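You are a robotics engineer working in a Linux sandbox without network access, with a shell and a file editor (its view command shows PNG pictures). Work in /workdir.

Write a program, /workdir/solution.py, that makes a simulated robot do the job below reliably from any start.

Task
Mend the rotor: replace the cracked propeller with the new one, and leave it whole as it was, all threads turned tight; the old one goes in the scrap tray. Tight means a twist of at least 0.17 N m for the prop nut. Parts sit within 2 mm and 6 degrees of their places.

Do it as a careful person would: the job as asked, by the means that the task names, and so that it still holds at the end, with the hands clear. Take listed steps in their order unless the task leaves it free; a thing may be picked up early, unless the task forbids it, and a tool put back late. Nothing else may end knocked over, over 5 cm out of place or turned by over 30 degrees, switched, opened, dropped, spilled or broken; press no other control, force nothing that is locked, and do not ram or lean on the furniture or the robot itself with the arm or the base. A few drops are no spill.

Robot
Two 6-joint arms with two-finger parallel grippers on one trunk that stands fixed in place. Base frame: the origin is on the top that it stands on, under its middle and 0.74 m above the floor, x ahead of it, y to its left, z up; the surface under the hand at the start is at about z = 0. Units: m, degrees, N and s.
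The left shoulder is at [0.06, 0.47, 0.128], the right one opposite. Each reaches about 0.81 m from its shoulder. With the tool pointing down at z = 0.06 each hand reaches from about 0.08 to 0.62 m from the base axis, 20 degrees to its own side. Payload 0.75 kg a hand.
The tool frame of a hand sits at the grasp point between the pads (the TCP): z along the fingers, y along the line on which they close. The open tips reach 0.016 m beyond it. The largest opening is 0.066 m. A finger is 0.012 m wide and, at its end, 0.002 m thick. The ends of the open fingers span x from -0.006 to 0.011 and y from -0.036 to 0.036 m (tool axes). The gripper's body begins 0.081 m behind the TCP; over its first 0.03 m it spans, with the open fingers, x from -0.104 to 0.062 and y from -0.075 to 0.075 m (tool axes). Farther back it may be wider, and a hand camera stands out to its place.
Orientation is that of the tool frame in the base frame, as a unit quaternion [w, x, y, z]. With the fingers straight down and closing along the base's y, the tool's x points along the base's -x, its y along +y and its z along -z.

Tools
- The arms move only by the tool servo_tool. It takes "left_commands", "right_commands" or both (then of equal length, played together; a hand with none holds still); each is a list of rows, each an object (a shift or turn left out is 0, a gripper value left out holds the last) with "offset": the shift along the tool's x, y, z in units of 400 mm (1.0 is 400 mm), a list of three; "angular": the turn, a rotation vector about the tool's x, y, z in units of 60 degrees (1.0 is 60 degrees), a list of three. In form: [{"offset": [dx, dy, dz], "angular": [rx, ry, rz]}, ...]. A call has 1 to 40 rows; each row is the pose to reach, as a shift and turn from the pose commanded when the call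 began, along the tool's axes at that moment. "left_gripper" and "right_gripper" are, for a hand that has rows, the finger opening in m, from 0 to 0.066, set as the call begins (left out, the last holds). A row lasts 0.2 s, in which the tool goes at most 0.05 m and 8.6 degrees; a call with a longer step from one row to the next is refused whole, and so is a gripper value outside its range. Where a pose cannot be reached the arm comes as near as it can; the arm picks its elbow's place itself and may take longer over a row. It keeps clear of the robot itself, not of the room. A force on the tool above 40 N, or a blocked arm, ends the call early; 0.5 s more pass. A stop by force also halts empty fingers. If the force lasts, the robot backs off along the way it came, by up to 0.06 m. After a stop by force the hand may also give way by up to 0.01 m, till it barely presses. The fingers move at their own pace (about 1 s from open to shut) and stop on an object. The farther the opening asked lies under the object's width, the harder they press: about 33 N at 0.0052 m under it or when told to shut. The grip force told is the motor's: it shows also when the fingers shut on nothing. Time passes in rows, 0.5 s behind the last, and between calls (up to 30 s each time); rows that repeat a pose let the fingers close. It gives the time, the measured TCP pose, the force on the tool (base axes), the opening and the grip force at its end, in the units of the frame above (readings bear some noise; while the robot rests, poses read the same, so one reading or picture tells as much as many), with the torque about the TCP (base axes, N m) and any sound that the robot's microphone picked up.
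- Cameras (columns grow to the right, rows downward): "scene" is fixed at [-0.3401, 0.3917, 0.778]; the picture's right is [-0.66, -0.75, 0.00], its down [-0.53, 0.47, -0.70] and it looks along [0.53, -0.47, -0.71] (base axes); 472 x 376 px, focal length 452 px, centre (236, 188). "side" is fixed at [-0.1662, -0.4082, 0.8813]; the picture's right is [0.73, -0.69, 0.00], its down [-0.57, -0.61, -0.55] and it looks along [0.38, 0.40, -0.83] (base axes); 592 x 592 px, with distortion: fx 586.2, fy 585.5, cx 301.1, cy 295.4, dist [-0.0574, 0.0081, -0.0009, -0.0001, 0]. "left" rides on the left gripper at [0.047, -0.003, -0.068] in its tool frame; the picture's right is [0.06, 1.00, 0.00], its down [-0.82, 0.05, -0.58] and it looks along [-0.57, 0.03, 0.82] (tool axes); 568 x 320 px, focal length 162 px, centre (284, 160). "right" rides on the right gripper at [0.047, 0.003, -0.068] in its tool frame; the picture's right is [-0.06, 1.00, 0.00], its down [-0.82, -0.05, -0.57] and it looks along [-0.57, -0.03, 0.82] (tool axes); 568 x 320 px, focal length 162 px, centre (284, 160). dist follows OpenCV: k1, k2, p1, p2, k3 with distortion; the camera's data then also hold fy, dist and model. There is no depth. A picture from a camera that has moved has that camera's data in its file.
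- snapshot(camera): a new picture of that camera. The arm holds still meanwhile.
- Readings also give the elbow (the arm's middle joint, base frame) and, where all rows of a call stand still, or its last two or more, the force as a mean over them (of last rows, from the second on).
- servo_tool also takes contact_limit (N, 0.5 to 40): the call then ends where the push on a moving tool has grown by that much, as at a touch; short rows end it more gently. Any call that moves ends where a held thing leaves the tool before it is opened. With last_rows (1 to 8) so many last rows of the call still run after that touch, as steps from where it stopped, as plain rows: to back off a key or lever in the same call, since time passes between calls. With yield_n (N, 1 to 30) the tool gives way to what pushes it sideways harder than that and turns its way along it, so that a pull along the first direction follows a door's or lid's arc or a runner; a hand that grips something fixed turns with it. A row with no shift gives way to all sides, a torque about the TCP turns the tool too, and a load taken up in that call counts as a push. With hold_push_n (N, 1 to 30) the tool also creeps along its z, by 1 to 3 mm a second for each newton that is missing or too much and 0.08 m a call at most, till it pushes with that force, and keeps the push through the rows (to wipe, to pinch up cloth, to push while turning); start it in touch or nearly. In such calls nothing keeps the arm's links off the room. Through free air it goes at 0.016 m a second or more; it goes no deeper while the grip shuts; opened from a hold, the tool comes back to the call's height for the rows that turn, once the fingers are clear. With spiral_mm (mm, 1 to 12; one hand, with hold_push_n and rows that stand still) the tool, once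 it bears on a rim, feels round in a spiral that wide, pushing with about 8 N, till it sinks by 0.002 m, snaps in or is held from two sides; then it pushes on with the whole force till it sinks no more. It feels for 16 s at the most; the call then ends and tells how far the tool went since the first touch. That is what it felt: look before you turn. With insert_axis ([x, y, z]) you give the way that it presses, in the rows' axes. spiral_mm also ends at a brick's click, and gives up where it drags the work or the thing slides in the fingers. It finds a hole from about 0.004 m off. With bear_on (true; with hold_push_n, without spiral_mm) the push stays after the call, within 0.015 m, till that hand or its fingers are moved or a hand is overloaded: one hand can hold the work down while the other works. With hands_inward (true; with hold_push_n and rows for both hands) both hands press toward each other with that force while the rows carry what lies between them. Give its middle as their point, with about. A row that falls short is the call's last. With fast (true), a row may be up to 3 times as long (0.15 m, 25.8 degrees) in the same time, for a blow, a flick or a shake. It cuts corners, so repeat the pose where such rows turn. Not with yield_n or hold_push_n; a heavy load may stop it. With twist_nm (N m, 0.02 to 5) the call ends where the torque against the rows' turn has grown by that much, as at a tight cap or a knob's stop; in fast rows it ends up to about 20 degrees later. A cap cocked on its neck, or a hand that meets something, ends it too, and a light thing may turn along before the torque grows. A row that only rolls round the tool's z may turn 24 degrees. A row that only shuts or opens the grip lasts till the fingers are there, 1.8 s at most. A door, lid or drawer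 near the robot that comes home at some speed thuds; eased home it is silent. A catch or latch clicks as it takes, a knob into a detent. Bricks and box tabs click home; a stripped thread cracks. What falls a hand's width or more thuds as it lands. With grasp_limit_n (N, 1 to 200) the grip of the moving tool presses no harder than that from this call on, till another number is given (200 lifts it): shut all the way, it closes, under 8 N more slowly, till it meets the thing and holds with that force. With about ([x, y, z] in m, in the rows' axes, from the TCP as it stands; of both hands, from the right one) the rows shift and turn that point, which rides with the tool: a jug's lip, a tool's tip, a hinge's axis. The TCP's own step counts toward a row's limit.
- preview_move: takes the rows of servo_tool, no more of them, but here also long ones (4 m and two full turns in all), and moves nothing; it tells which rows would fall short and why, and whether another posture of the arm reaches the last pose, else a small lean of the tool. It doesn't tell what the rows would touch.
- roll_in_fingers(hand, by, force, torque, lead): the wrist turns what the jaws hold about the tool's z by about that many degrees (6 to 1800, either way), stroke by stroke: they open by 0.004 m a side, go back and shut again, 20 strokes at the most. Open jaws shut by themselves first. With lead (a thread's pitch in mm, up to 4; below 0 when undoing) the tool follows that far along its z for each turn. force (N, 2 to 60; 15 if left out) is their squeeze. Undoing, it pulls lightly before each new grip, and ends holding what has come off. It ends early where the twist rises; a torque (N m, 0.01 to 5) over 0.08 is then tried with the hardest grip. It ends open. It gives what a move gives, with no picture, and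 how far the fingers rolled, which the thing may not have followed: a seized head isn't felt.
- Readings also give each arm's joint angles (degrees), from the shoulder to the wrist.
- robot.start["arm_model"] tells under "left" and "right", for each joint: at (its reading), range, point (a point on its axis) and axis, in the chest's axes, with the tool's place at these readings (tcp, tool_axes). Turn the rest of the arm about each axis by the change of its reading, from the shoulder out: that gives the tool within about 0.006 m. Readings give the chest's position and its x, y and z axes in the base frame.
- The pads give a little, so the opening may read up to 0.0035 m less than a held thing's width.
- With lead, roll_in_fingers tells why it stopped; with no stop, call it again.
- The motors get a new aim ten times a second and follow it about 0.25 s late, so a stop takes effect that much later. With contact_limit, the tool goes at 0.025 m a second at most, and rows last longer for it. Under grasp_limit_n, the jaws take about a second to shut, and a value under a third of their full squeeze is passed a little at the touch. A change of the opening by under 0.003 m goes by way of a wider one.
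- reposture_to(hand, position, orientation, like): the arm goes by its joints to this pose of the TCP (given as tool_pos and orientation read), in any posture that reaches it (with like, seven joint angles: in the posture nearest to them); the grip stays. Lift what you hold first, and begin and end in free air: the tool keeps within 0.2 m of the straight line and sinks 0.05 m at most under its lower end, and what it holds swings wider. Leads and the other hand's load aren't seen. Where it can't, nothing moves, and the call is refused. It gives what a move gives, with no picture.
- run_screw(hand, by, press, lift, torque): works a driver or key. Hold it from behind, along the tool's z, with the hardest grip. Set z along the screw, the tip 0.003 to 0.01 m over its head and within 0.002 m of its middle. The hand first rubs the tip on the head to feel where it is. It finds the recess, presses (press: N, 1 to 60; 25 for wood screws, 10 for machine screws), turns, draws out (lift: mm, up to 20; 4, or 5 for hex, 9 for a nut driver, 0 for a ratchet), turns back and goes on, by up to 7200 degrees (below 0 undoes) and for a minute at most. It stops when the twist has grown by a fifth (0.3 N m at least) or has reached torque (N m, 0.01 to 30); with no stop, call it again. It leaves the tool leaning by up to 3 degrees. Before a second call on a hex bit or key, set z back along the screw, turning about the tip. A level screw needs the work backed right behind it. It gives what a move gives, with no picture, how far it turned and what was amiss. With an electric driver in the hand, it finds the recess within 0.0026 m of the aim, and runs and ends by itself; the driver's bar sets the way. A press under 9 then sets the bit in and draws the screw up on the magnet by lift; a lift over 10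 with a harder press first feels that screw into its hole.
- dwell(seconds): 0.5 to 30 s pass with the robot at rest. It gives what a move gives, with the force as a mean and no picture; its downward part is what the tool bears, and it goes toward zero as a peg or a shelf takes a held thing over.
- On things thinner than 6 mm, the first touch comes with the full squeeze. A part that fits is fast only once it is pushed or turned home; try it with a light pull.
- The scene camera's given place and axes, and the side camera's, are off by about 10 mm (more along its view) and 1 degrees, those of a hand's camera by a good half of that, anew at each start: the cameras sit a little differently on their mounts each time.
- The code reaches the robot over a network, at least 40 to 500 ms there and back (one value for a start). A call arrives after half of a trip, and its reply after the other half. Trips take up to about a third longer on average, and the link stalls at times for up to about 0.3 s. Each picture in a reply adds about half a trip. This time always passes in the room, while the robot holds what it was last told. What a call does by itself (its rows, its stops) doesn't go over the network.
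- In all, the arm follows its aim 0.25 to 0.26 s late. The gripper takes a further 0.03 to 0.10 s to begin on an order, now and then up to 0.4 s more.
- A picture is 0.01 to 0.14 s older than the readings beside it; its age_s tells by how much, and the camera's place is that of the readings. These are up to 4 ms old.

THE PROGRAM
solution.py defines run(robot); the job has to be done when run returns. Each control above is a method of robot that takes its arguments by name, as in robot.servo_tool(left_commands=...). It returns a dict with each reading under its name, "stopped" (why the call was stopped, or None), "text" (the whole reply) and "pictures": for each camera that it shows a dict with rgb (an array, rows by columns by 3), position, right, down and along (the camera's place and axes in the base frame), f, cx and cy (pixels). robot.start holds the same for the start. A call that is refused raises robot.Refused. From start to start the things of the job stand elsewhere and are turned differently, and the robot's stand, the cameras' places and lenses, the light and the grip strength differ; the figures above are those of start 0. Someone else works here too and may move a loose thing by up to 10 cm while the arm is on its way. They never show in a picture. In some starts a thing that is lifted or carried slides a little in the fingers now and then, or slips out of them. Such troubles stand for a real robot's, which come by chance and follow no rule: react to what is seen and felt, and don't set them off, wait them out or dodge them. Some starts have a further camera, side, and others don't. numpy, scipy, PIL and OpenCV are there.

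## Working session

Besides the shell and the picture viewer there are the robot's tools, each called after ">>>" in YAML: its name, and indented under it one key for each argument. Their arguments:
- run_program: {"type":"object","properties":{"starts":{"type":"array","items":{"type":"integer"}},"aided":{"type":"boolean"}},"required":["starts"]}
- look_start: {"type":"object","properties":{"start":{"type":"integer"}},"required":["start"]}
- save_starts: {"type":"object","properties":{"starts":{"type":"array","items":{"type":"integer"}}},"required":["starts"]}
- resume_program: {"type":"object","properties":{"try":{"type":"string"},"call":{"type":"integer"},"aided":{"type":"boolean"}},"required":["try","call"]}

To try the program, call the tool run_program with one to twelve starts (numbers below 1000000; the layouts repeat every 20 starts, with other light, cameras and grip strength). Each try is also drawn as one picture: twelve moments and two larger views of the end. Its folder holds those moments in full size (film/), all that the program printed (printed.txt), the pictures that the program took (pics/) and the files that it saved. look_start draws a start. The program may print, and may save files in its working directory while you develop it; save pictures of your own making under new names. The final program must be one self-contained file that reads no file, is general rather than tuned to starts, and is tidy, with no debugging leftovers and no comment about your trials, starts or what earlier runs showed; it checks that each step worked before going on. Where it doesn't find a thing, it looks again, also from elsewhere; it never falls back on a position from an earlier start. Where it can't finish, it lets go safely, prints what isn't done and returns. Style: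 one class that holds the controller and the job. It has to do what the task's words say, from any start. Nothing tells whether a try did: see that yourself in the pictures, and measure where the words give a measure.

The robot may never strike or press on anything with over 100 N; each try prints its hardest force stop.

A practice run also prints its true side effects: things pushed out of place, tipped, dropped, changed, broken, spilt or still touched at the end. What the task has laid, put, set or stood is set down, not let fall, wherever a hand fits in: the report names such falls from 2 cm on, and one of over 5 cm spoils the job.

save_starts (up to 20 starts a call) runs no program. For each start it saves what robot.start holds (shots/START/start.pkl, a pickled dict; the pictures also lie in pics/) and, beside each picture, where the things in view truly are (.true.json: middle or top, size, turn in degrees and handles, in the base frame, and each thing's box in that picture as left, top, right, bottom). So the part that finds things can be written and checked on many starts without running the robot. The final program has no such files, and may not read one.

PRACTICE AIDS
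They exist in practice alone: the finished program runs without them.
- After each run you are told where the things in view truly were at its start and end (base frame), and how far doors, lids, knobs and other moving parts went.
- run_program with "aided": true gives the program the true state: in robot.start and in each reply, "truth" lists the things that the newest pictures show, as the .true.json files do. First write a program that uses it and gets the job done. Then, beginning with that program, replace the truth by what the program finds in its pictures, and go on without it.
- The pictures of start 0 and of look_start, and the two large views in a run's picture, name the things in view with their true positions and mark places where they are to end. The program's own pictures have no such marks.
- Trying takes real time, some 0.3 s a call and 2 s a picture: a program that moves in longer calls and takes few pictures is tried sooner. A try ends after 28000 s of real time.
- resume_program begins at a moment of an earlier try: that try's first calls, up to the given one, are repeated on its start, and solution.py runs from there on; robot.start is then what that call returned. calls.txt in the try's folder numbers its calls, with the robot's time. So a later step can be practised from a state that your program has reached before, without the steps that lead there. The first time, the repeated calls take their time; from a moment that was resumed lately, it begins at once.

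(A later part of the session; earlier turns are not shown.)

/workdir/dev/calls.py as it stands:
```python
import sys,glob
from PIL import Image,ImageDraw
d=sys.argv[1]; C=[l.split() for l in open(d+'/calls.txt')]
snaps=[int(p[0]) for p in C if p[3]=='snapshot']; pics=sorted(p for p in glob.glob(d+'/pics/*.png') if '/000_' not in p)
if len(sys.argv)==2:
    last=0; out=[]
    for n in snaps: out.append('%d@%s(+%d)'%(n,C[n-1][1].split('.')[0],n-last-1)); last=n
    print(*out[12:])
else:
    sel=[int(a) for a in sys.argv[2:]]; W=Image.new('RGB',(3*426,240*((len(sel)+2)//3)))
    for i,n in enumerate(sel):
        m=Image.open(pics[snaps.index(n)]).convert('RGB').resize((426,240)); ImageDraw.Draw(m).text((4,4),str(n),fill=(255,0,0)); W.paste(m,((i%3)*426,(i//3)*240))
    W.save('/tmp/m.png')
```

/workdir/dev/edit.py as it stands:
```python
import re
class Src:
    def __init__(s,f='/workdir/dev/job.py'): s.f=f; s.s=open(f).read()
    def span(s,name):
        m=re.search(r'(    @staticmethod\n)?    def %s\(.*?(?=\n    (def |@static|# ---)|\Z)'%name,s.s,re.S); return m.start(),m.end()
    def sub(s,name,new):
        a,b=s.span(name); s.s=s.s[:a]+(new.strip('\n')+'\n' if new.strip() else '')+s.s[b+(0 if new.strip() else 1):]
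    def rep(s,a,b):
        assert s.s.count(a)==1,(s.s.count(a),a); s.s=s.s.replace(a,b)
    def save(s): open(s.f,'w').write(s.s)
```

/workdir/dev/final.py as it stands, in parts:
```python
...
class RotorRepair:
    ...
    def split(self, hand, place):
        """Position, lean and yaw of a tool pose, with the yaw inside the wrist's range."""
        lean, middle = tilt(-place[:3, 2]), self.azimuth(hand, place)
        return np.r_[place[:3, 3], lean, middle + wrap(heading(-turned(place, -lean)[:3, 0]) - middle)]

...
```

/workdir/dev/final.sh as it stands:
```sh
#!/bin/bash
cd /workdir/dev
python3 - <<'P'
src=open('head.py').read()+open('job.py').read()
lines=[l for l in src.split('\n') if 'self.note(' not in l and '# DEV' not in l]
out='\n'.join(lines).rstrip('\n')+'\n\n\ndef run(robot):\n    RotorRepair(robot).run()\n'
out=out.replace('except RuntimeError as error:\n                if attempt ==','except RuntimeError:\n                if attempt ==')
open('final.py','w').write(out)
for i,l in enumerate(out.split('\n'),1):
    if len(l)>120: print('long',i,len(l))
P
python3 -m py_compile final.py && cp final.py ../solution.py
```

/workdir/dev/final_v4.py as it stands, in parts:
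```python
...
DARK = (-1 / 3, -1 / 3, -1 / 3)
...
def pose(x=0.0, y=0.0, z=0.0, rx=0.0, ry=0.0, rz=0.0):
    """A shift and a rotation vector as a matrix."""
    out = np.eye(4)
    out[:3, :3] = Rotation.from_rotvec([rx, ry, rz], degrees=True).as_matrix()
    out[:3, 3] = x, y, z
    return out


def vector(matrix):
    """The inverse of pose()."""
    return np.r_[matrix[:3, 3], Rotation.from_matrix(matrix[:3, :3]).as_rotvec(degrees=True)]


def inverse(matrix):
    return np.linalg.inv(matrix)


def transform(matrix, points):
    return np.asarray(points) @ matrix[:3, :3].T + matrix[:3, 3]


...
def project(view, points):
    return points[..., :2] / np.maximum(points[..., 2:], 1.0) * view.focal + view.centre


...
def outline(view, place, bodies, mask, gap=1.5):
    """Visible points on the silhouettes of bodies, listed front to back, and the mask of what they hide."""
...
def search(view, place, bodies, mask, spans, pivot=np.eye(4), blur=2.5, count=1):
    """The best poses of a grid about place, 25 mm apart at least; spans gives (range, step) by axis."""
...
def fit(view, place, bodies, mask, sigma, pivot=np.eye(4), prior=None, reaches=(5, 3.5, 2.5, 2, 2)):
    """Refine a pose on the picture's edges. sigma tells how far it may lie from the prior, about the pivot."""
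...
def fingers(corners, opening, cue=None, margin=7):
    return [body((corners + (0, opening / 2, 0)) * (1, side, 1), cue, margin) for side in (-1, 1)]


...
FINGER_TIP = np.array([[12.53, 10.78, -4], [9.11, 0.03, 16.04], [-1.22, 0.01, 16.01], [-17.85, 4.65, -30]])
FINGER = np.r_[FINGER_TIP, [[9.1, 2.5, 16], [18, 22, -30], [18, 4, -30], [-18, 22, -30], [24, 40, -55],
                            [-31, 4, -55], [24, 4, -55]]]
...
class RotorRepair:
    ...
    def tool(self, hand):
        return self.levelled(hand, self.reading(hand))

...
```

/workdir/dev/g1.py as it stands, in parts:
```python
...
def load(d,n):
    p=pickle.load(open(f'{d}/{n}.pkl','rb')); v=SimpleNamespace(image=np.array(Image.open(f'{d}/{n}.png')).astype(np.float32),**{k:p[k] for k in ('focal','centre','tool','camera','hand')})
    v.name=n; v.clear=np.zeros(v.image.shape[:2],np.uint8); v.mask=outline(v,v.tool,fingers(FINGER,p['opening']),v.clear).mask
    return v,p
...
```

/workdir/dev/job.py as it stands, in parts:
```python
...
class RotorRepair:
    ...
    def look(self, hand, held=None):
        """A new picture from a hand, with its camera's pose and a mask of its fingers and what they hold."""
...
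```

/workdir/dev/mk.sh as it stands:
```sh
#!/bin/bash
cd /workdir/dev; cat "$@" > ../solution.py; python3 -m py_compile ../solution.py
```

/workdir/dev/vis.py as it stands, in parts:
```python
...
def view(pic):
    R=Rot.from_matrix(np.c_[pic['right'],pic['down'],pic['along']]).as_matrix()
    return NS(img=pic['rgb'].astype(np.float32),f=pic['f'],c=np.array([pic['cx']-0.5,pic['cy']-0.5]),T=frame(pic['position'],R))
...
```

```bash
cd /workdir/runs/058_start917 && cut -c1-240 log.txt | head -70; echo; sed -n 36,70p text.txt | cut -c1-200
```

```text
[3 4s] cal left [ 0.25 -3.73 -1.3  -0.39  0.53 -0.7 ] 0.57
[6 7s] cal left [ 0.63 -3.42 -1.42 -0.21  0.3  -0.54] 0.56
[9 12s] cal right [  3.45  -1.21 -10.06  -0.13   0.19   0.22] 0.53
[12 14s] cal right [ 1.76 -2.78 -1.19 -0.16  0.17  0.21] 0.49
[15 17s] cal right [ 1.33 -2.92 -1.53 -0.24  0.18  0.11] 0.46
[17 19s] discover new propeller v006 [ 254.97 -261.84   -3.02    9.69    3.16  148.82] 0.79
[18 21s] rest right [ 0.8   2.1  -0.7  -0.22  0.53  0.65]
[20 23s] discover scrap tray v007 [159.23 161.34  -3.52   5.88  -0.51   1.78] 0.98
[22 24s] discover stand v008 [111.03 -93.53  -6.83   0.49  -0.01   1.33] 0.84
[24 28s] stand left v009 [100.95 -89.47 137.45   0.41   0.01   1.49] 0.90 [0.67 0.87 0.   0.   0.   0.   0.6  0.82 0.97 0.   0.   0.84 0.   1.   0.   0.99]
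[26 30s] stand left v010 [100.82 -90.23 138.59  -0.21  -0.15   1.46] 0.88 [1.   0.92 0.   0.   0.   0.   0.68 0.72 0.93 0.   0.   0.83 0.   0.67 0.   1.  ]
[27 34s] rest left [ 1.2  -3.3  -3.6   0.45  0.59 -0.39]
[29 37s] stand right v011 [104.92 -81.31 130.34   0.58  -1.1   -2.91] 0.84 [0.46 0.78 0.   0.   0.   0.   0.25 0.93 0.66 0.   0.   0.82 0.   1.   0.   0.99]
[31 39s] stand right v012 [101.13 -82.28 131.09   0.09   0.1   -2.67] 0.83 [0.7  0.93 0.   0.   0.   0.   0.33 0.85 0.61 0.   0.   0.86 0.   1.   0.   0.99]
[33 42s] stand right v013 [102.65 -87.8  130.36  -0.21   0.22  -2.97] 0.81 [0.81 0.86 0.   0.   0.   0.   0.08 0.72 0.81 0.   0.   0.52 0.   1.   0.   1.  ]
[33 42s] survey right [-0.16 -0.19  0.  ] [0.72 0.55 0.  ]
[33 42s] spot [120. -66.] 0.012856931 301
[33 42s] spot [-120.  -66.] 0.043825682 301
[33 42s] ===== remove_nut prop nut
[36 46s] stand right v014 [101.42 -82.18 131.04   0.22  -0.28  -2.66] 0.82 [0.94 0.95 0.   0.   0.   0.   0.79 0.82 0.39 0.   0.   0.86 0.   1.   0.   0.98]
[36 46s] inspect prop nut v014 [  0.16   0.1  133.58   0.12  -0.05  -0.23] 0.95 [0.95] true(100,-90,144 y-90 t0)
[41 52s]   settle right 6.6/19.8/2.3 1.4/11.8/0.4 1.0/6.1/0.4 0.9/1.1/0.3
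[42 53s]   seized prop nut [-3.14 -0.49  4.46  1.19  0.3   0.12] F [-3. -2.  7.] Tz 0.00 w 29.7 j6 160.7
[46 57s]   settle right 0.9/-24.7/1.6 2.2/-12.9/0.3 0.5/-3.6/0.2
[46 57s] MISHAP the fingers do not close on the prop nut [ 100.7   -83.1   166.6  -110.75 -141.67   -0.29] true(100,-90,144 y-90 t0)
[46 57s] ===== remove_nut prop nut
[48 58s]   settle right 0.9/-20.5/0.7 1.1/-12.7/0.3
[52 65s] stand right v015 [101.08 -82.06 131.23  -0.07   0.07  -2.73] 0.81 [0.98 0.78 0.   0.   0.   0.   0.56 0.81 0.48 0.   0.   0.93 0.   1.   0.   1.  ]
[52 65s] inspect prop nut v015 [  0.16  -0.01 132.9    0.02   0.01  -0.32] 0.92 [0.92] true(100,-90,144 y-90 t0)
[57 71s]   settle right 0.9/21.3/1.2 0.9/11.5/0.8 0.7/3.1/0.2 0.6/0.5/0.2
[58 72s]   seized prop nut [-3.23 -0.19  4.67  0.76  0.33  0.1 ] F [-3.  1.  5.] Tz -0.02 w 29.3 j6 160.6
[62 76s]   settle right 0.4/-22.7/1.6 2.5/-14.4/0.2 0.8/-2.5/0.2
[62 76s] MISHAP the fingers do not close on the prop nut [ 101.7   -82.5   168.3  -111.23 -141.46   -0.26] true(100,-90,144 y-90 t0)
[62 76s] ===== remove_nut prop nut
[64 78s]   settle right 0.9/-20.6/0.7 0.6/-9.0/0.3
[68 84s] stand right v016 [101.01 -82.56 131.34   0.07  -0.02  -2.61] 0.81 [0.81 0.91 0.   0.   0.   0.   0.55 0.82 0.45 0.   0.   0.87 0.   1.   0.   1.  ]
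[68 84s] inspect prop nut v016 [  0.17   0.08 133.25   0.1   -0.06  -0.04] 0.92 [0.92] true(100,-90,144 y-90 t0)
[73 90s]   settle right 0.8/22.2/1.4 0.9/12.0/0.7 0.1/3.3/0.4 0.3/1.4/0.4
[74 92s]   seized prop nut [-2.79 -0.19  5.26  0.71  0.2   0.  ] F [-1.  4.  7.] Tz 0.00 w 29.5 j6 160.8
[78 95s]   settle right 0.2/-23.1/1.5 2.2/-14.3/0.2 0.7/-5.0/0.2
[78 95s] MISHAP the fingers do not close on the prop nut [ 100.8   -83.4   166.3  -110.86 -141.63    0.21] true(100,-90,144 y-90 t0)
[78 95s] ===== remove_nut prop nut
[80 97s]   settle right 1.5/-17.0/0.3 0.3/-9.1/0.3
[84 104s] stand right v017 [101.27 -82.63 131.37  -0.17  -0.02  -2.61] 0.81 [0.87 0.85 0.   0.   0.   0.   0.52 0.84 0.44 0.   0.   0.92 0.   1.   0.   1.  ]
[84 104s] inspect prop nut v017 [  0.13   0.03 133.14   0.04  -0.03  -0.32] 0.96 [0.96] true(100,-90,144 y-90 t0)
[89 111s]   settle right 1.2/23.1/1.5 0.6/12.1/0.4 0.2/4.9/0.3 0.6/1.8/0.1
[90 112s]   seized prop nut [-3.46  0.3   6.13  1.19  0.41  0.29] F [-3.  1.  9.] Tz 0.03 w 29.4 j6 160.5
[94 115s]   settle right 0.4/-24.6/1.4 2.6/-15.7/0.3 0.9/-4.4/0.1
[94 115s] MISHAP the fingers do not close on the prop nut [ 100.4   -83.6   167.8  -110.79 -141.54   -0.17] true(100,-90,144 y-90 t0)
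[94 115s] ===== remove_nut prop nut
[96 117s]   settle right 0.8/-18.7/0.6 0.4/-7.7/0.3
[100 123s] stand right v018 [101.36 -82.21 131.4    0.16  -0.1   -2.72] 0.81 [0.99 0.87 0.   0.   0.   0.   0.41 0.85 0.43 0.   0.   0.87 0.   1.   0.   1.  ]
[100 123s] inspect prop nut v018 [  0.23   0.07 133.03   0.12  -0.09   0.56] 0.96 [0.96] true(100,-90,144 y-90 t0)
[105 130s]   settle right 1.5/23.3/1.7 0.4/12.4/0.7 0.4/5.4/0.4 0.6/1.1/0.2
[106 131s]   seized prop nut [-3.59  0.03  4.41  1.3   0.3   0.29] F [-3.  3. 12.] Tz -0.04 w 29.4 j6 160.8
[110 134s]   settle right 1.2/-23.7/1.6 2.6/-14.7/0.3 1.3/-3.3/0.1
[110 134s] MISHAP the fingers do not close on the prop nut [ 101.6   -82.9   166.7  -110.71 -141.62   -0.24] true(100,-90,144 y-90 t0)
[110 134s] GAVE UP Traceback (most recent call last):
  File "solution.py", line 1108, in run
    self.persist(step, hand or self.fitter, item)
    ~~~~~~~~~~~~^^^^^^^^^^^^^^^^^^^^^^^^^^^^^^^^^
  File "solution.py", line 1079, in persist
    return step(hand, item)
  File "solution.py", line 984, in remove_nut
    self.take_nut(hand, height, 0 if resting else -STROKE / 2)
    ~~~~~~~~~~~~~^^^^^^^^^^^^^^^^^^^^^^^^^^^^^^^^^^^^^^^^^^^^^
  File "solution.py", line 947, in take_nut
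    self.seize(hand, nut, place)
    ~~~~~~~~~~^^^^^^^^^^^^^^^^^^
  File "solution.py", line 818, in seize

36 snapshot {'camera': 'right'} None ['taken']
37 servo_tool {'right_gripper': 0.044} 47.2 [104.9 -88.4 165.2] F [2. 4. 3.] T [-0.22  0.06  0.  ] w 43.7 []
38 servo_tool {} 49.5 [103.9 -88.3 165.3] F [1. 1. 0.] T [-0.08 -0.05  0.01] w 43.7 []
39 servo_tool {} 50.4 [102.5 -83.  157.3] F [-1.  4.  3.] T [-0.23 -0.05  0.04] w 43.7 []
40 servo_tool {} 51.2 [102.1 -81.9 151.6] F [0. 3. 4.] T [-0.21  0.08  0.02] w 43.7 []
41 servo_tool {} 52.0 [101.9 -82.9 146.6] F [0. 2. 4.] T [-0.24  0.03 -0.01] w 43.7 []
42 servo_tool {'grasp_limit_n': 200, 'right_gripper': 0.0} 53.2 [ 98.1 -82.8 145.5] F [-3. -2.  7.] T [-0.16  0.07  0.  ] w 29.7 []
43 servo_tool {'right_gripper': 0.045} 54.2 [100.2 -83.1 145.2] F [-0. -0.  2.] T [-0.24  0.08 -0.04] w 44.6 []
44 servo_tool {} 55.0 [101.  -83.6 145.5] F [0. 9. 2.] T [-0.2   0.02 -0.02] w 44.6 []
45 servo_tool {} 55.8 [101.  -85.1 157.3] F [-0. -3. -4.] T [ 0.2  -0.06 -0.01] w 44.6 []
46 servo_tool {} 56.6 [100.7 -83.1 166.6] F [ 0. -3. -4.] T [ 0.24 -0.03  0.04] w 44.6 []
47 servo_tool {} 57.4 [100.2 -83.8 176.1] F [-0.  2. -3.] T [-0.1  -0.02  0.  ] w 44.6 []
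48 servo_tool {} 58.2 [ 99.7 -83.6 183.9] F [-0. -0. -5.] T [ 0.19 -0.08  0.01] w 44.6 []
49 servo_tool {'right_gripper': 0.066} 62.9 [100.6 -83.7 207. ] F [ 1. -8. -5.] T [ 0.21  0.01 -0.01] w 65.4 []
50 servo_tool {'right_gripper': 0.066} 63.8 [100.7 -83.6 207.7] F [ 0. -8. -3.] T [0.26 0.01 0.  ] w 65.4 []
51 servo_tool {'right_gripper': 0.066} 64.8 [102.1 -80.7 174. ] F [-1.  1.  4.] T [-0.18 -0.03  0.  ] w 65.4 []
52 snapshot {'camera': 'right'} None ['taken']
53 servo_tool {'right_gripper': 0.044} 66.2 [102.3 -80.5 169.8] F [0. 3. 2.] T [-0.22 -0.02  0.01] w 43.5 []
54 servo_tool {} 68.5 [102.  -81.7 167. ] F [1. 2. 2.] T [-0.03  0.    0.03] w 43.5 []
55 servo_tool {} 69.3 [102.  -81.7 157.2] F [-1.  3.  2.] T [-0.21 -0.08  0.01] w 43.5 []
56 servo_tool {} 70.1 [100.7 -81.5 148.8] F [-1.  3.  3.] T [-0.19 -0.06 -0.02] w 43.5 []
57 servo_tool {} 71.1 [101.6 -82.4 146.2] F [0. 4. 4.] T [-0.23 -0.03 -0.01] w 43.5 []
58 servo_tool {'grasp_limit_n': 200, 'right_gripper': 0.0} 72.3 [ 97.9 -82.2 145.9] F [-3.  1.  5.] T [-0.19  0.12 -0.02] w 29.3 []
59 servo_tool {'right_gripper': 0.045} 73.4 [100.9 -82.6 145.8] F [0. 4. 2.] T [-0.23  0.05  0.02] w 45.3 []
60 servo_tool {} 74.2 [101.3 -82.8 148.1] F [0. 7. 1.] T [-0.12  0.04 -0.01] w 45.3 []
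61 servo_tool {} 75.0 [101.4 -85.  156.4] F [-0. -1. -4.] T [ 0.21 -0.08 -0.01] w 45.3 []
62 servo_tool {} 75.8 [101.7 -82.5 168.3] F [ 0. -2. -4.] T [ 0.18 -0.08  0.03] w 45.3 []
63 servo_tool {} 76.7 [101.4 -83.3 177.7] F [ 0. -1. -5.] T [0.21 0.07 0.05] w 45.3 []
64 servo_tool {} 77.5 [101.1 -82.4 189.3] F [-0. -1. -5.] T [ 0.21 -0.04 -0.03] w 45.3 []
65 servo_tool {'right_gripper': 0.066} 82.1 [101.5 -84.1 207.1] F [-1. -8. -4.] T [ 0.15  0.02 -0.06] w 66.1 []
66 servo_tool {'right_gripper': 0.066} 83.0 [101.5 -84.  207.6] F [-0. -6. -3.] T [ 0.15 -0.05 -0.06] w 66.1 []
67 servo_tool {'right_gripper': 0.066} 84.0 [101.2 -82.  172.2] F [-1.  2.  2.] T [-0.18 -0.04  0.01] w 66.1 []
68 snapshot {'camera': 'right'} None ['taken']
69 servo_tool {'right_gripper': 0.044} 85.5 [101.4 -81.9 170.4] F [ 0. -2.  1.] T [ 0.18 -0.03  0.05] w 43.9 []
70 servo_tool {} 87.8 [101.7 -82.2 168. ] F [-1. -2. -0.] T [ 0.22 -0.07 -0.01] w 43.9 []
```

```bash
cd /workdir && grep -h " cal " runs/05[0-5]_*/log.txt | awk '{print $3,$4,$NF}' | awk '{a[$2]=a[$2]" "$3} END{for(k in a) print k, a[k]}' | cut -c1-900; ls dev; ls -d runs/*/ | wc -l; ls runs/*/v001.pkl | wc -l; grep -n "def calibrate" -A24 dev/job.py
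```

```text
left  0.58 0.60 0.55 0.55 0.62 0.61 0.54 0.52
right  0.60 0.57 0.58 0.62 0.62 0.57 0.52 0.57
__pycache__
a1.py
a2.py
a3.py
a4.py
a5.py
a6.py
a7.py
a8.py
b1.py
b2.py
b3.py
base.py
brk.py
brk2.py
calls.py
dbg.py
depths.py
e1.py
e2.py
e3.py
e4.py
edit.py
final.py
final.sh
final_v1.py
final_v2.py
final_v3.py
final_v4.py
fingers.py
g1.py
g2.py
head.py
head_old.py
inject.py
inject2.py
inject3.py
job.py
job_v1.py
job_v2.py
job_v3.py
job_v4.py
job_v5.py
job_v6.py
kin.py
lib.py
low.py
main.py
mk.sh
mont.py
mounts.pkl
ov.pkl
pick.py
picks.py
plan.py
poses.pkl
prop.pkl
r1.py
resume.py
standfit.py
summ.py
t1.py
tools.py
vis.py
x1.py
246
149
220:    def calibrate(self, hand):
221-        """Find where the camera really sits on the hand from the outline of the fingers."""
222-        nominal, found = self.mount[hand], []
223-        for (x, y, yaw), opening in product(LOOKOUTS[:3], (OPEN, 40.0, 54.0, 28.0)):
224-            self.move(hand, down(x, SIDE[hand] * y, 300, SIDE[hand] * yaw))
225-            self.grip(hand, opening)
226-            view = self.look(hand)
227-            shape = fingers(FINGER_TIP, opening, DARK, 0)
228-            start = search(view, view.tool, shape, view.clear, dict(x=(14, 1), y=(14, 1), z=(27, 1.5)), nominal, 2)[0]
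229-            result = fit(view, start, shape, view.clear, (4, 4, 8, 0.4, 0.4, 0.4), nominal, view.tool)
230-            shift = vector(inverse(result.place @ nominal) @ view.camera)
231-            self.note('cal', hand, shift, result.score)
232-            if result.score < 0.45:
233-                continue
234-            for other in found:
235-                if np.linalg.norm(shift[:3] - other[:3]) < 1.5:
236-                    self.mount[hand] = nominal @ pose(*(shift + other) / 2)
237-                    return
238-            found.append(shift)
239-        raise RuntimeError(f'the {hand} camera does not show its fingers clearly')
240-
241-    def overlook(self, hands):
242-        """Pictures from one lookout after another, each with the place on the table that it shows best."""
243-        for x, y, yaw in LOOKOUTS:
244-            for hand in hands:
```

```bash
cd /workdir && cat > /tmp/cal1.py <<'E'
import sys,pickle,json,numpy as np,cv2
sys.path.insert(0,'/workdir/dev')
from final_v4 import *
from PIL import Image
np.set_printoptions(precision=2,suppress=True,linewidth=200)
d='/workdir/runs/058_start917/'
ims=[]
for n,op in (('v003',66),('v004',40),('v005',54)):
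    p=pickle.load(open(d+n+'.pkl','rb')); img=np.array(Image.open(d+n+'.png'))
    v=SimpleNamespace(image=img.astype(np.float32),focal=p['focal'],centre=p['centre'],tool=p['tool'],camera=p['camera'],clear=np.zeros(img.shape[:2],np.uint8))
    nominal=inverse(v.tool)@v.camera
    print(n,p['opening'])
    shape=fingers(FINGER_TIP,op,DARK,0)
    big=cv2.resize(img,None,fx=4,fy=4,interpolation=cv2.INTER_CUBIC)
    for sh,col in (([3.45,-1.21,-10.06,-0.13,0.19,0.22],(255,0,0)),([1.5,-2.85,-1.3,-0.2,0.17,0.15],(0,255,0))):
        v.camera=v.tool@nominal@pose(*sh)
        e=outline(v,v.tool,shape,v.clear,gap=3)
        px=project(v,transform(inverse(v.camera)@v.tool,e.points))
        for q in px: cv2.circle(big,tuple(np.rint((q+0.5)*4).astype(int)),2,col,-1)
    ims.append(big[480:1080,500:1780])
Image.fromarray(np.concatenate(ims)).resize((1000,1406)).save('/tmp/m.png')
E
python3 /tmp/cal1.py
```

```text
v003 66.0
v004 39.9
v005 54.0
```

View /tmp/m.png

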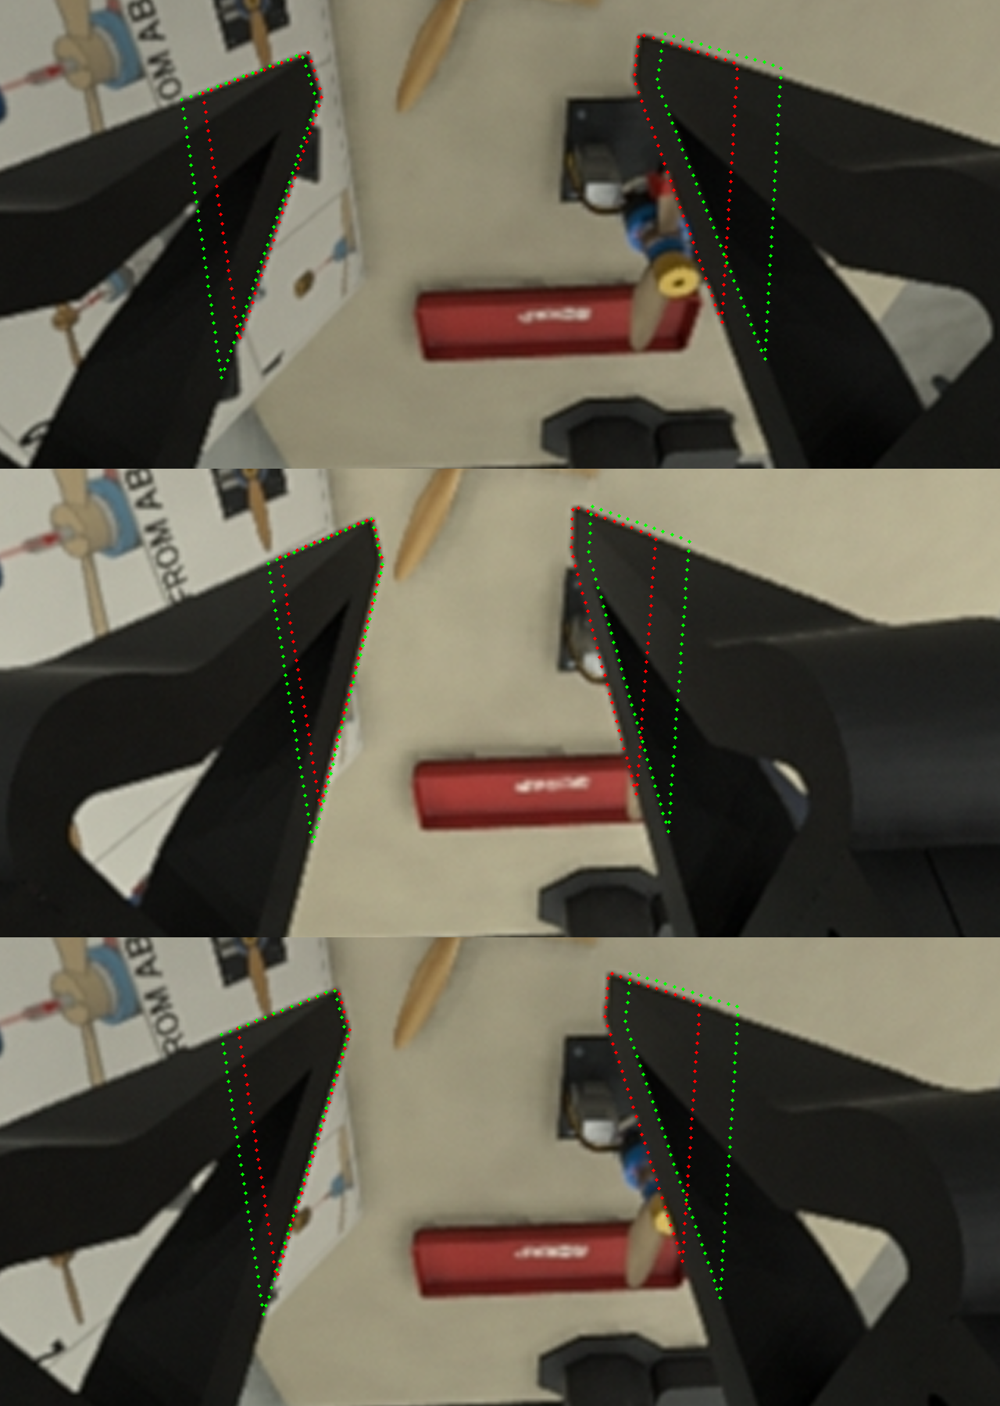

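```bash
cd /workdir && nproc && cat > /tmp/cal2.py <<'E'
import sys,pickle,glob,re,numpy as np,cv2,copy
sys.path.insert(0,'/workdir/dev')
from final_v4 import *
from PIL import Image
from multiprocessing import Pool
cv2.setNumThreads(1)
np.set_printoptions(precision=2,suppress=True,linewidth=200)
def load(f):
    p=pickle.load(open(f+'.pkl','rb')); img=np.array(Image.open(f+'.png'))
    v=SimpleNamespace(image=img.astype(np.float32),focal=p['focal'],centre=p['centre'],tool=p['tool'],camera=p['camera'],clear=np.zeros(img.shape[:2],np.uint8),hand=p['hand'])
    v.op=min((66,40,54,28),key=lambda o:abs(o-p['opening']))
    v.mask=outline(v,v.tool,fingers(FINGER,v.op),v.clear).mask
    return v
def cal(v,img_s,img_f):
    nominal=inverse(v.tool)@v.camera; shape=fingers(FINGER_TIP,v.op,DARK,0)
    v=copy.copy(v); v.image=img_s
    start=search(v,v.tool,shape,v.clear,dict(x=(14,1),y=(14,1),z=(27,1.5)),nominal,2)[0]
    v.image=img_f
    r=fit(v,start,shape,v.clear,(4,4,8,.4,.4,.4),nominal,v.tool)
    return np.r_[vector(inverse(r.place@nominal)@v.camera)[:3],r.score]
def job(f):
    v=load(f); g=v.image[v.mask>0].mean(1)
    pct=np.percentile(g,[10,30,50,60,70,80])
    fl=np.maximum(v.image,1.3*np.median(v.image[v.mask>0],0)).astype(np.float32)
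    return f,v.hand,v.op,pct,cal(v,v.image,v.image),cal(v,fl,v.image),cal(v,fl,fl)
if __name__=='__main__':
    seen={}
    for d in sorted(glob.glob('/workdir/runs/*/')):
        try: n=sum(' cal ' in l for l in open(d+'log.txt'))
        except FileNotFoundError: continue
        if n>=4 and glob.glob(d+'v001.pkl'): seen[re.search(r'start(\d+)',d).group(1)]=[d+'v%03d'%(i+1) for i in range(n)]
    files=sum(seen.values(),[]); print(len(seen),len(files))
    with Pool() as P: R=P.map(job,files)
    pickle.dump(R,open('/tmp/cal2.pkl','wb'))
E
OMP_NUM_THREADS=1 OPENBLAS_NUM_THREADS=1 timeout 570 python3 /tmp/cal2.py
```

```text
2
125 506
```

```bash
cd /workdir && cat > /tmp/cal3.py <<'E'
import pickle,numpy as np,collections
np.set_printoptions(precision=2,suppress=True,linewidth=200)
R=pickle.load(open('/tmp/cal2.pkl','rb'))
print('pct',np.percentile([r[3] for r in R],[0,5,50,95,100],axis=0))
G=collections.defaultdict(list)
for r in R: G[(r[0].split('/')[-2],r[1])].append(r)
for k in (4,5,6):
    d=[np.linalg.norm(g[0][k][:3]-g[1][k][:3]) for g in G.values()]
    print(k,'pair diff',np.percentile(d,[50,90,99,100]),'score',np.percentile([r[k][3] for r in R],[0,1,5,50,100]))
for k in (5,6):
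    D=np.array([r[k][:3]-r[4][:3] for r in R]); print(k,'vs old: median',np.median(D,0),'abs',np.percentile(np.linalg.norm(D,axis=1),[50,90,99,100]))
for key,g in G.items():
    if len(g)>2 or max(np.linalg.norm(r[k][:3]-g[0][4][:3]) for r in g for k in (4,5,6))>1.5:
        print(key)
        for r in g: print('   ',r[2],r[3],r[4],r[5],r[6])
A=np.array([g[0][5][:3] for g in G.values()]); print('spread',A.mean(0),A.std(0),A.min(0),A.max(0))
E
python3 /tmp/cal3.py
```

```text
pct [[ 12.33  17.33  20.    21.67  27.    34.  ]
 [ 16.33  22.08  25.75  29.33  36.    47.83]
 [ 22.33  28.67  34.33  40.    49.    96.67]
 [ 30.67  37.92  45.25  51.92  89.   164.83]
 [ 40.67  44.67  55.33  72.67 172.67 203.  ]]Traceback (most recent call last):
  File "/tmp/cal3.py", line 8, in <module>
    d=[np.linalg.norm(g[0][k][:3]-g[1][k][:3]) for g in G.values()]
                                  ~^^^
IndexError: list index out of range
```

```bash
cd /workdir && sed -i 's/^for k in (4,5,6):/print([(k,len(g)) for k,g in G.items() if len(g)<2]); bad={k[0] for k,g in G.items() if len(g)<2}; G={k:g for k,g in G.items() if k[0] not in bad}; R=sum(G.values(),[])\nfor k in (4,5,6):/' /tmp/cal3.py && python3 /tmp/cal3.py
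```

```text
pct [[ 12.33  17.33  20.    21.67  27.    34.  ]
 [ 16.33  22.08  25.75  29.33  36.    47.83]
 [ 22.33  28.67  34.33  40.    49.    96.67]
 [ 30.67  37.92  45.25  51.92  89.   164.83]
 [ 40.67  44.67  55.33  72.67 172.67 203.  ]]
[(('012_start20', 'right'), 1), (('012_start21', 'right'), 1), (('012_start22', 'right'), 1), (('012_start23', 'right'), 1), (('012_start24', 'right'), 1), (('012_start25', 'right'), 1), (('012_start26', 'right'), 1), (('012_start27', 'right'), 1), (('012_start28', 'right'), 1), (('012_start29', 'right'), 1), (('012_start30', 'right'), 1), (('012_start31', 'right'), 1), (('013_start32', 'right'), 1), (('013_start34', 'right'), 1), (('013_start35', 'right'), 1), (('013_start36', 'right'), 1), (('013_start37', 'right'), 1), (('013_start38', 'right'), 1), (('013_start39', 'right'), 1), (('017_start3', 'right'), 1)]
4 pair diff [ 0.29  0.51 11.47 13.94] score [0.45 0.49 0.53 0.58 0.63]
5 pair diff [0.28 0.49 0.62 0.72] score [0.5  0.52 0.53 0.58 0.63]
6 pair diff [0.27 0.45 0.6  0.64] score [0.46 0.5  0.53 0.58 0.63]
5 vs old: median [0. 0. 0.] abs [ 0.    0.02  8.98 13.99]
6 vs old: median [-0.    0.01 -0.08] abs [ 0.1   0.21  9.19 14.02]
('019_start17', 'right')
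    66 [16.67 22.33 27.   32.   36.   89.  ] [-2.96 -1.7  -8.89  0.55] [-2.96 -1.7  -8.89  0.55] [-2.94 -1.72 -8.98  0.53]
    40 [ 17.67  24.67  32.67  35.67  49.   130.67] [-5.02 -3.69  2.34  0.49] [-2.94 -1.77 -8.9   0.52] [-3.01 -1.73 -9.02  0.51]
    54 [ 19.    25.    32.33  36.    42.33 118.67] [-2.98 -1.61 -8.85  0.54] [-2.98 -1.61 -8.85  0.54] [-3.05 -1.65 -8.94  0.52]
('024_start217', 'right')
    66 [ 24.67  30.67  37.    43.33  49.   103.  ] [-3.55 -1.61 -7.76  0.57] [-3.55 -1.61 -7.76  0.57] [-3.55 -1.64 -7.83  0.54]
    40 [ 26.33  35.33  46.    50.33  62.67 165.67] [-5.62 -3.83  3.88  0.51] [-3.66 -1.65 -7.74  0.53] [-3.64 -1.58 -7.88  0.52]
    54 [ 26.67  33.67  42.33  48.    54.33 138.33] [-3.61 -1.51 -7.7   0.52] [-3.55 -1.48 -7.78  0.53] [-3.66 -1.52 -7.85  0.5 ]
('027_start417', 'left')
    66 [ 21.67  27.67  32.67  39.33  45.   104.  ] [  3.03  -0.1  -10.65   0.55] [  3.03  -0.11 -10.65   0.54] [  3.1   -0.07 -10.66   0.55]
    40 [ 24.33  32.67  41.33  46.    57.   153.  ] [ 5.1  -3.77  2.64  0.45] [  3.27  -0.12 -10.74   0.53] [  3.31  -0.11 -10.78   0.53]
    54 [ 25.67  33.33  41.33  47.    55.   153.  ] [  3.15  -0.09 -10.66   0.57] [  3.15  -0.09 -10.66   0.57] [  3.14  -0.05 -10.7    0.58]
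('028_start517', 'left')
    66 [24.33 29.33 32.67 38.33 48.   67.  ] [-2.42  0.53 -5.35  0.54] [-2.43  0.53 -5.35  0.54] [-2.44  0.49 -5.42  0.54]
    40 [20.33 27.33 33.67 38.67 42.67 56.33] [-0.58 -1.42  4.55  0.48] [-2.42  0.76 -5.31  0.53] [-2.4   0.73 -5.36  0.54]
    54 [25.   32.   36.67 42.33 50.   64.67] [-2.37  0.68 -5.26  0.58] [-2.37  0.68 -5.26  0.58] [-2.43  0.7  -5.37  0.59]
('058_start917', 'right')
    66 [15.   19.67 24.   28.33 34.   64.67] [  3.45  -1.21 -10.06   0.53] [  3.45  -1.21 -10.06   0.53] [  3.46  -1.25 -10.12   0.51]
    40 [ 19.33  26.67  34.    38.67  57.   102.67] [ 1.76 -2.78 -1.19  0.49] [ 3.5  -1.25 -9.88  0.57] [  3.58  -1.17 -10.09   0.56]
    54 [16.67 22.   28.   32.67 40.   77.  ] [ 1.33 -2.92 -1.53  0.46] [  3.58  -1.21 -10.02   0.54] [  3.62  -1.17 -10.12   0.54]
spread [ 0.01 -0.09 -0.65] [3.2  3.51 6.14] [ -9.43 -10.38 -15.3 ] [ 8.31 10.76 14.95]
```

```bash
cd /workdir/dev && cp job.py job_v7.py && python3 - <<'E'
from edit import Src
S=Src()
S.rep('''        """Find where the camera really sits on the hand from the outline of the fingers."""''',
      '''        """Find where the camera really sits on the hand from the fingers' outline, with their shading evened out."""''')
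S.rep('''            view = self.look(hand)
            shape = fingers(FINGER_TIP, opening, DARK, 0)
''','''            view = self.look(hand)
            view.image = np.maximum(view.image, 1.3 * np.median(view.image[view.mask > 0], 0)).astype(np.float32)
            shape = fingers(FINGER_TIP, opening, DARK, 0)
''')
S.save()
E
./final.sh && cp ../solution.py final_v5.py && diff final_v4.py final_v5.py
```

```text
473c473
<         """Find where the camera really sits on the hand from the outline of the fingers."""
---
>         """Find where the camera really sits on the hand from the fingers' outline, with their shading evened out."""
478a479
>             view.image = np.maximum(view.image, 1.3 * np.median(view.image[view.mask > 0], 0)).astype(np.float32)
```

>>> run_program:
  starts: [917,937,957,977]
  aided: false

```text
start 917: the program ran to its end; ended at 547 s after 368 calls; force stops 0; side effects: none; picture: runs/059_start917/film.png
truly, at the start (base frame, m): new propeller middle [0.243, -0.265, 0.011], turned 62.0 degrees; prop washer middle [0.1, -0.09, 0.13], turned -90.0 degrees; prop nut middle [0.1, -0.09, 0.144], turned -90.0 degrees; cracked propeller middle [0.1, -0.09, 0.119], turned -90.0 degrees; scrap tray top [0.155, 0.16, 0.004], turned -90.0 degrees; peg board middle [0.173, -0.322, 0.008], turned -103.0 degrees; leaflet middle [0.451, -0.138, 0.133], turned -94.0 degrees
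truly, at the end (base frame, m): new propeller middle [0.1, -0.09, 0.119], turned 90.0 degrees; prop washer middle [0.1, -0.09, 0.13], turned -45.0 degrees; prop nut middle [0.1, -0.09, 0.144], turned -106.0 degrees; cracked propeller middle [0.157, 0.162, 0.011], turned -1.0 degrees; scrap tray top [0.155, 0.16, 0.004], turned -90.0 degrees; peg board middle [0.172, -0.322, 0.008], turned -103.0 degrees; leaflet middle [0.451, -0.138, 0.133], turned -94.0 degrees; scrap tray middle [0.155, 0.16, 0.014], turned -90.0 degrees

start 937: the program ran to its end; ended at 626 s after 420 calls; force stops 0; side effects: none; picture: runs/059_start937/film.png
truly, at the start (base frame, m): new propeller middle [0.243, -0.265, 0.011], turned 62.0 degrees; prop washer middle [0.1, -0.09, 0.13], turned -90.0 degrees; prop nut middle [0.1, -0.09, 0.144], turned -90.0 degrees; cracked propeller middle [0.1, -0.09, 0.119], turned -90.0 degrees; scrap tray top [0.155, 0.16, 0.004], turned -90.0 degrees; leaflet middle [0.451, -0.138, 0.133], turned -94.0 degrees; peg board middle [0.173, -0.322, 0.008], turned -103.0 degrees
truly, at the end (base frame, m): new propeller middle [0.1, -0.09, 0.119], turned 91.0 degrees; prop washer middle [0.1, -0.09, 0.13], turned -87.0 degrees; prop nut middle [0.1, -0.09, 0.144], turned 146.0 degrees; cracked propeller middle [0.155, 0.167, 0.011], turned 0.0 degrees; scrap tray top [0.155, 0.168, 0.004], turned -90.0 degrees; peg board middle [0.173, -0.322, 0.008], turned -103.0 degrees; leaflet middle [0.451, -0.138, 0.133], turned -94.0 degrees; scrap tray middle [0.155, 0.168, 0.014], turned -90.0 degrees

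start 957: the program ran to its end; ended at 554 s after 360 calls; force stops 0; side effects: none; picture: runs/059_start957/film.png
truly, at the start (base frame, m): new propeller middle [0.243, -0.265, 0.011], turned 62.0 degrees; prop washer middle [0.1, -0.09, 0.13], turned -90.0 degrees; prop nut middle [0.1, -0.09, 0.144], turned -90.0 degrees; cracked propeller middle [0.1, -0.09, 0.119], turned -90.0 degrees; scrap tray top [0.155, 0.16, 0.004], turned -90.0 degrees; leaflet middle [0.451, -0.138, 0.133], turned -94.0 degrees; peg board middle [0.173, -0.322, 0.008], turned -103.0 degrees
truly, at the end (base frame, m): new propeller middle [0.1, -0.09, 0.119], turned 91.0 degrees; prop washer middle [0.1, -0.09, 0.13], turned -84.0 degrees; prop nut middle [0.1, -0.09, 0.144], turned -151.0 degrees; cracked propeller middle [0.156, 0.159, 0.011], turned 0.0 degrees; scrap tray top [0.155, 0.16, 0.004], turned -90.0 degrees; peg board middle [0.173, -0.322, 0.008], turned -103.0 degrees; leaflet middle [0.451, -0.138, 0.133], turned -94.0 degrees; scrap tray middle [0.155, 0.16, 0.014], turned -90.0 degrees

start 977: the program ran to its end; ended at 609 s after 438 calls; force stops 0; side effects: none; picture: runs/059_start977/film.png
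truly, at the start (base frame, m): new propeller middle [0.243, -0.265, 0.011], turned 62.0 degrees; prop washer middle [0.1, -0.09, 0.13], turned -90.0 degrees; prop nut middle [0.1, -0.09, 0.144], turned -90.0 degrees; cracked propeller middle [0.1, -0.09, 0.119], turned -90.0 degrees; scrap tray top [0.155, 0.16, 0.004], turned -90.0 degrees; leaflet middle [0.451, -0.138, 0.133], turned -94.0 degrees; peg board middle [0.173, -0.322, 0.008], turned -103.0 degrees
truly, at the end (base frame, m): new propeller middle [0.1, -0.09, 0.119], turned 90.0 degrees; prop washer middle [0.1, -0.09, 0.13], turned 17.0 degrees; prop nut middle [0.1, -0.09, 0.144], turned 138.0 degrees; cracked propeller middle [0.158, 0.161, 0.011], turned 0.0 degrees; scrap tray top [0.155, 0.16, 0.004], turned -90.0 degrees; peg board middle [0.172, -0.322, 0.008], turned -103.0 degrees; leaflet middle [0.451, -0.138, 0.133], turned -94.0 degrees; scrap tray middle [0.155, 0.16, 0.014], turned -90.0 degrees
```

```bash
cd /workdir/dev && cat brk2.py resume.py; tail -n 3 ../runs/059_start917/calls.txt ../runs/059_start957/calls.txt ../runs/056_start903/calls.txt; wc -c ../runs/059_*/printed.txt; for s in 059_start917 059_start957 056_start903 059_start937; do python3 calls.py ../runs/$s; done
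```

```text
def run(robot):
    job = resumed(robot)
    try:
        for h in HANDS:
            job.mount[h] = inverse(job.reading(h)) @ job.camera_pose(job.robot.snapshot(camera=h)['pictures'][h])
        job.old.state, job.new.state = 'loose', 'on'
        job.calibrate('left'); job.calibrate('right'); job.busy = 'right'
        job.stand = dict.fromkeys(HANDS, job.discover('stand', HANDS, job.spot_stand))
        hand, nut = 'left' if job.reaches('left', job.stand['left'] @ down(0, 0, 175, 0)) else 'right', job.nut
        job.measure_stand(hand, 270); job.measure_stand(hand, 205)
        job.inspect(hand, nut)
        job.take_nut(hand, nut.seat, -60)
        out = []
        for _ in range(22):
            job.roll(hand, -2.0)
            out.append(job.state[hand + '_torque'][2])
        print('BREAKAWAY', np.array(out))
        job.withdraw(hand, nut, 'on')
    except Exception:
        print(traceback.format_exc()[-600:])


def resumed(robot):
    spy = Spy(robot); st = dict(robot.start); spy.start = st
    st.setdefault('arm_model', {h: {'point': [None, [0.06, SIDE[h] * 0.47, 0.0]]} for h in HANDS})
    cam = dict(position=[0, 0, 0], right=[1, 0, 0], down=[0, 1, 0], along=[0, 0, 1])
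    st['pictures'] = {h: cam for h in HANDS}
    return RotorRepair(spy)
==> ../runs/059_start917/calls.txt <==
366 543.0 s snapshot
367 544.2 s servo_tool
368 547.2 s servo_tool

==> ../runs/059_start957/calls.txt <==
358 549.2 s snapshot
359 550.5 s servo_tool
360 553.6 s servo_tool

==> ../runs/056_start903/calls.txt <==
418 603.6 s snapshot
419 604.8 s servo_tool
420 608.3 s servo_tool
0 ../runs/059_start917/printed.txt
0 ../runs/059_start937/printed.txt
0 ../runs/059_start957/printed.txt
0 ../runs/059_start977/printed.txt
0 total
33@43(+2) 87@146(+53) 89@148(+1) 102@165(+12) 117@181(+14) 119@184(+1) 121@186(+1) 132@206(+10) 146@221(+13) 148@224(+1) 150@227(+1) 152@228(+1) 154@229(+1) 155@229(+0) 157@231(+1) 159@234(+1) 161@235(+1) 163@238(+1) 174@253(+10) 178@261(+3) 181@265(+2) 183@267(+1) 185@268(+1) 197@280(+11) 199@284(+1) 201@286(+1) 203@289(+1) 205@292(+1) 207@294(+1) 227@331(+19) 229@333(+1) 232@336(+2) 234@337(+1) 236@339(+1) 247@349(+10) 249@352(+1) 251@354(+1) 253@355(+1) 268@372(+14) 270@373(+1) 273@376(+2) 275@378(+1) 279@383(+3) 289@394(+9) 291@396(+1) 293@400(+1) 295@401(+1) 348@526(+52) 366@543(+17)
33@44(+2) 85@155(+51) 87@157(+1) 100@174(+12) 115@190(+14) 117@193(+1) 119@195(+1) 132@217(+12) 146@232(+13) 148@235(+1) 150@238(+1) 152@239(+1) 154@240(+1) 155@241(+0) 157@242(+1) 159@246(+1) 161@247(+1) 163@249(+1) 174@265(+10) 178@273(+3) 181@277(+2) 183@280(+1) 185@281(+1) 197@293(+11) 199@296(+1) 201@298(+1) 203@301(+1) 205@304(+1) 207@306(+1) 219@326(+11) 221@327(+1) 224@330(+2) 226@332(+1) 228@334(+1) 238@344(+9) 240@347(+1) 242@349(+1) 244@351(+1) 260@372(+15) 262@374(+1) 265@377(+2) 267@378(+1) 271@384(+3) 281@395(+9) 283@397(+1) 285@401(+1) 287@403(+1) 338@530(+50) 358@549(+19)
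34@46(+2) 79@141(+44) 81@144(+1) 93@159(+11) 105@173(+11) 107@175(+1) 109@178(+1) 121@194(+11) 142@215(+20) 144@219(+1) 146@220(+1) 148@221(+1) 149@222(+0) 151@223(+1) 153@227(+1) 155@228(+1) 157@230(+1) 167@245(+9) 171@253(+3) 174@257(+2) 177@261(+2) 179@262(+1) 191@274(+11) 193@277(+1) 195@280(+1) 197@282(+1) 199@287(+1) 201@289(+1) 211@301(+9) 216@311(+4) 219@314(+2) 222@318(+2) 224@320(+1) 235@331(+10) 237@333(+1) 239@337(+1) 241@338(+1) 253@353(+11) 255@354(+1) 258@357(+2) 260@359(+1) 264@365(+3) 272@373(+7) 275@376(+2) 278@381(+2) 280@382(+1) 292@395(+11) 294@397(+1) 297@403(+2) 299@405(+1) 304@412(+4) 306@415(+1) 319@432(+12) 322@435(+2) 324@437(+1) 326@438(+1) 338@450(+11) 340@453(+1) 342@455(+1) 344@457(+1) 391@578(+46) 418@603(+26)
33@45(+2) 74@139(+40) 76@141(+1) 88@157(+11) 103@174(+14) 105@177(+1) 107@180(+1) 122@206(+14) 143@228(+20) 145@231(+1) 147@235(+1) 149@236(+1) 151@237(+1) 152@237(+0) 154@240(+1) 156@242(+1) 158@243(+1) 160@245(+1) 171@263(+10) 177@270(+5) 180@274(+2) 183@279(+2) 185@281(+1) 204@300(+18) 206@302(+1) 208@305(+1) 210@307(+1) 212@308(+1) 213@308(+0) 215@310(+1) 217@314(+1) 219@315(+1) 221@318(+1) 232@335(+10) 236@343(+3) 239@346(+2) 241@349(+1) 243@350(+1) 256@364(+12) 258@366(+1) 260@369(+1) 262@372(+1) 264@375(+1) 266@377(+1) 279@398(+12) 281@399(+1) 284@402(+2) 287@407(+2) 289@408(+1) 300@420(+10) 302@423(+1) 304@426(+1) 306@428(+1) 315@440(+8) 317@441(+1) 320@444(+2) 322@446(+1) 324@448(+1) 338@462(+13) 340@465(+1) 342@467(+1) 344@469(+1) 397@600(+52) 418@621(+20)
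```

```bash
cd /workdir/dev && ./mk.sh head.py job.py dbg.py resume.py brk2.py && echo built
```

```text
built
```

>>> resume_program:
  try: "059_start917"
  call: 368
  aided: true

```text
start 917: the program ran to its end; ended at 602 s after 57 calls; force stops 0; side effects: none; picture: runs/060_start917/film.png
truly, at the start (base frame, m): new propeller middle [0.243, -0.265, 0.011], turned 62.0 degrees; prop washer middle [0.1, -0.09, 0.13], turned -90.0 degrees; prop nut middle [0.1, -0.09, 0.144], turned -90.0 degrees; cracked propeller middle [0.1, -0.09, 0.119], turned -90.0 degrees; scrap tray top [0.155, 0.16, 0.004], turned -90.0 degrees; peg board middle [0.173, -0.322, 0.008], turned -103.0 degrees; leaflet middle [0.451, -0.138, 0.133], turned -94.0 degrees
truly, at the end (base frame, m): new propeller middle [0.1, -0.09, 0.119], turned 90.0 degrees; prop washer middle [0.1, -0.09, 0.13], turned -45.0 degrees; prop nut middle [0.1, -0.09, 0.144], turned -66.0 degrees; cracked propeller middle [0.157, 0.162, 0.011], turned -1.0 degrees; scrap tray top [0.155, 0.16, 0.004], turned -90.0 degrees; peg board middle [0.172, -0.322, 0.008], turned -103.0 degrees; scrap tray middle [0.155, 0.16, 0.014], turned -90.0 degrees; leaflet middle [0.451, -0.138, 0.133], turned -94.0 degrees
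BREAKAWAY [-0.24 -0.36 -0.38 -0.32 -0.35 -0.3  -0.3  -0.23 -0.17 -0.15 -0.16 -0.09 -0.09 -0.04 -0.06 -0.03 -0.07 -0.06 -0.02  0.   -0.05 -0.03]
```

>>> resume_program:
  try: "059_start957"
  call: 360
  aided: true

```text
start 957: the program ran to its end; ended at 608 s after 57 calls; force stops 0; side effects: none; picture: runs/061_start957/film.png
truly, at the start (base frame, m): new propeller middle [0.243, -0.265, 0.011], turned 62.0 degrees; prop washer middle [0.1, -0.09, 0.13], turned -90.0 degrees; prop nut middle [0.1, -0.09, 0.144], turned -90.0 degrees; cracked propeller middle [0.1, -0.09, 0.119], turned -90.0 degrees; scrap tray top [0.155, 0.16, 0.004], turned -90.0 degrees; leaflet middle [0.451, -0.138, 0.133], turned -94.0 degrees; peg board middle [0.173, -0.322, 0.008], turned -103.0 degrees
truly, at the end (base frame, m): new propeller middle [0.1, -0.09, 0.119], turned 91.0 degrees; prop washer middle [0.1, -0.09, 0.13], turned -84.0 degrees; prop nut middle [0.1, -0.09, 0.144], turned -107.0 degrees; cracked propeller middle [0.156, 0.159, 0.011], turned 0.0 degrees; scrap tray top [0.155, 0.16, 0.004], turned -90.0 degrees; peg board middle [0.173, -0.322, 0.008], turned -103.0 degrees; scrap tray middle [0.155, 0.16, 0.014], turned -90.0 degrees; leaflet middle [0.451, -0.138, 0.133], turned -94.0 degrees
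BREAKAWAY [-0.37 -0.39 -0.33 -0.3  -0.3  -0.28 -0.24 -0.21 -0.17 -0.19 -0.11 -0.08 -0.1  -0.06 -0.05 -0.04 -0.03 -0.03 -0.08 -0.05 -0.06 -0.06]
```

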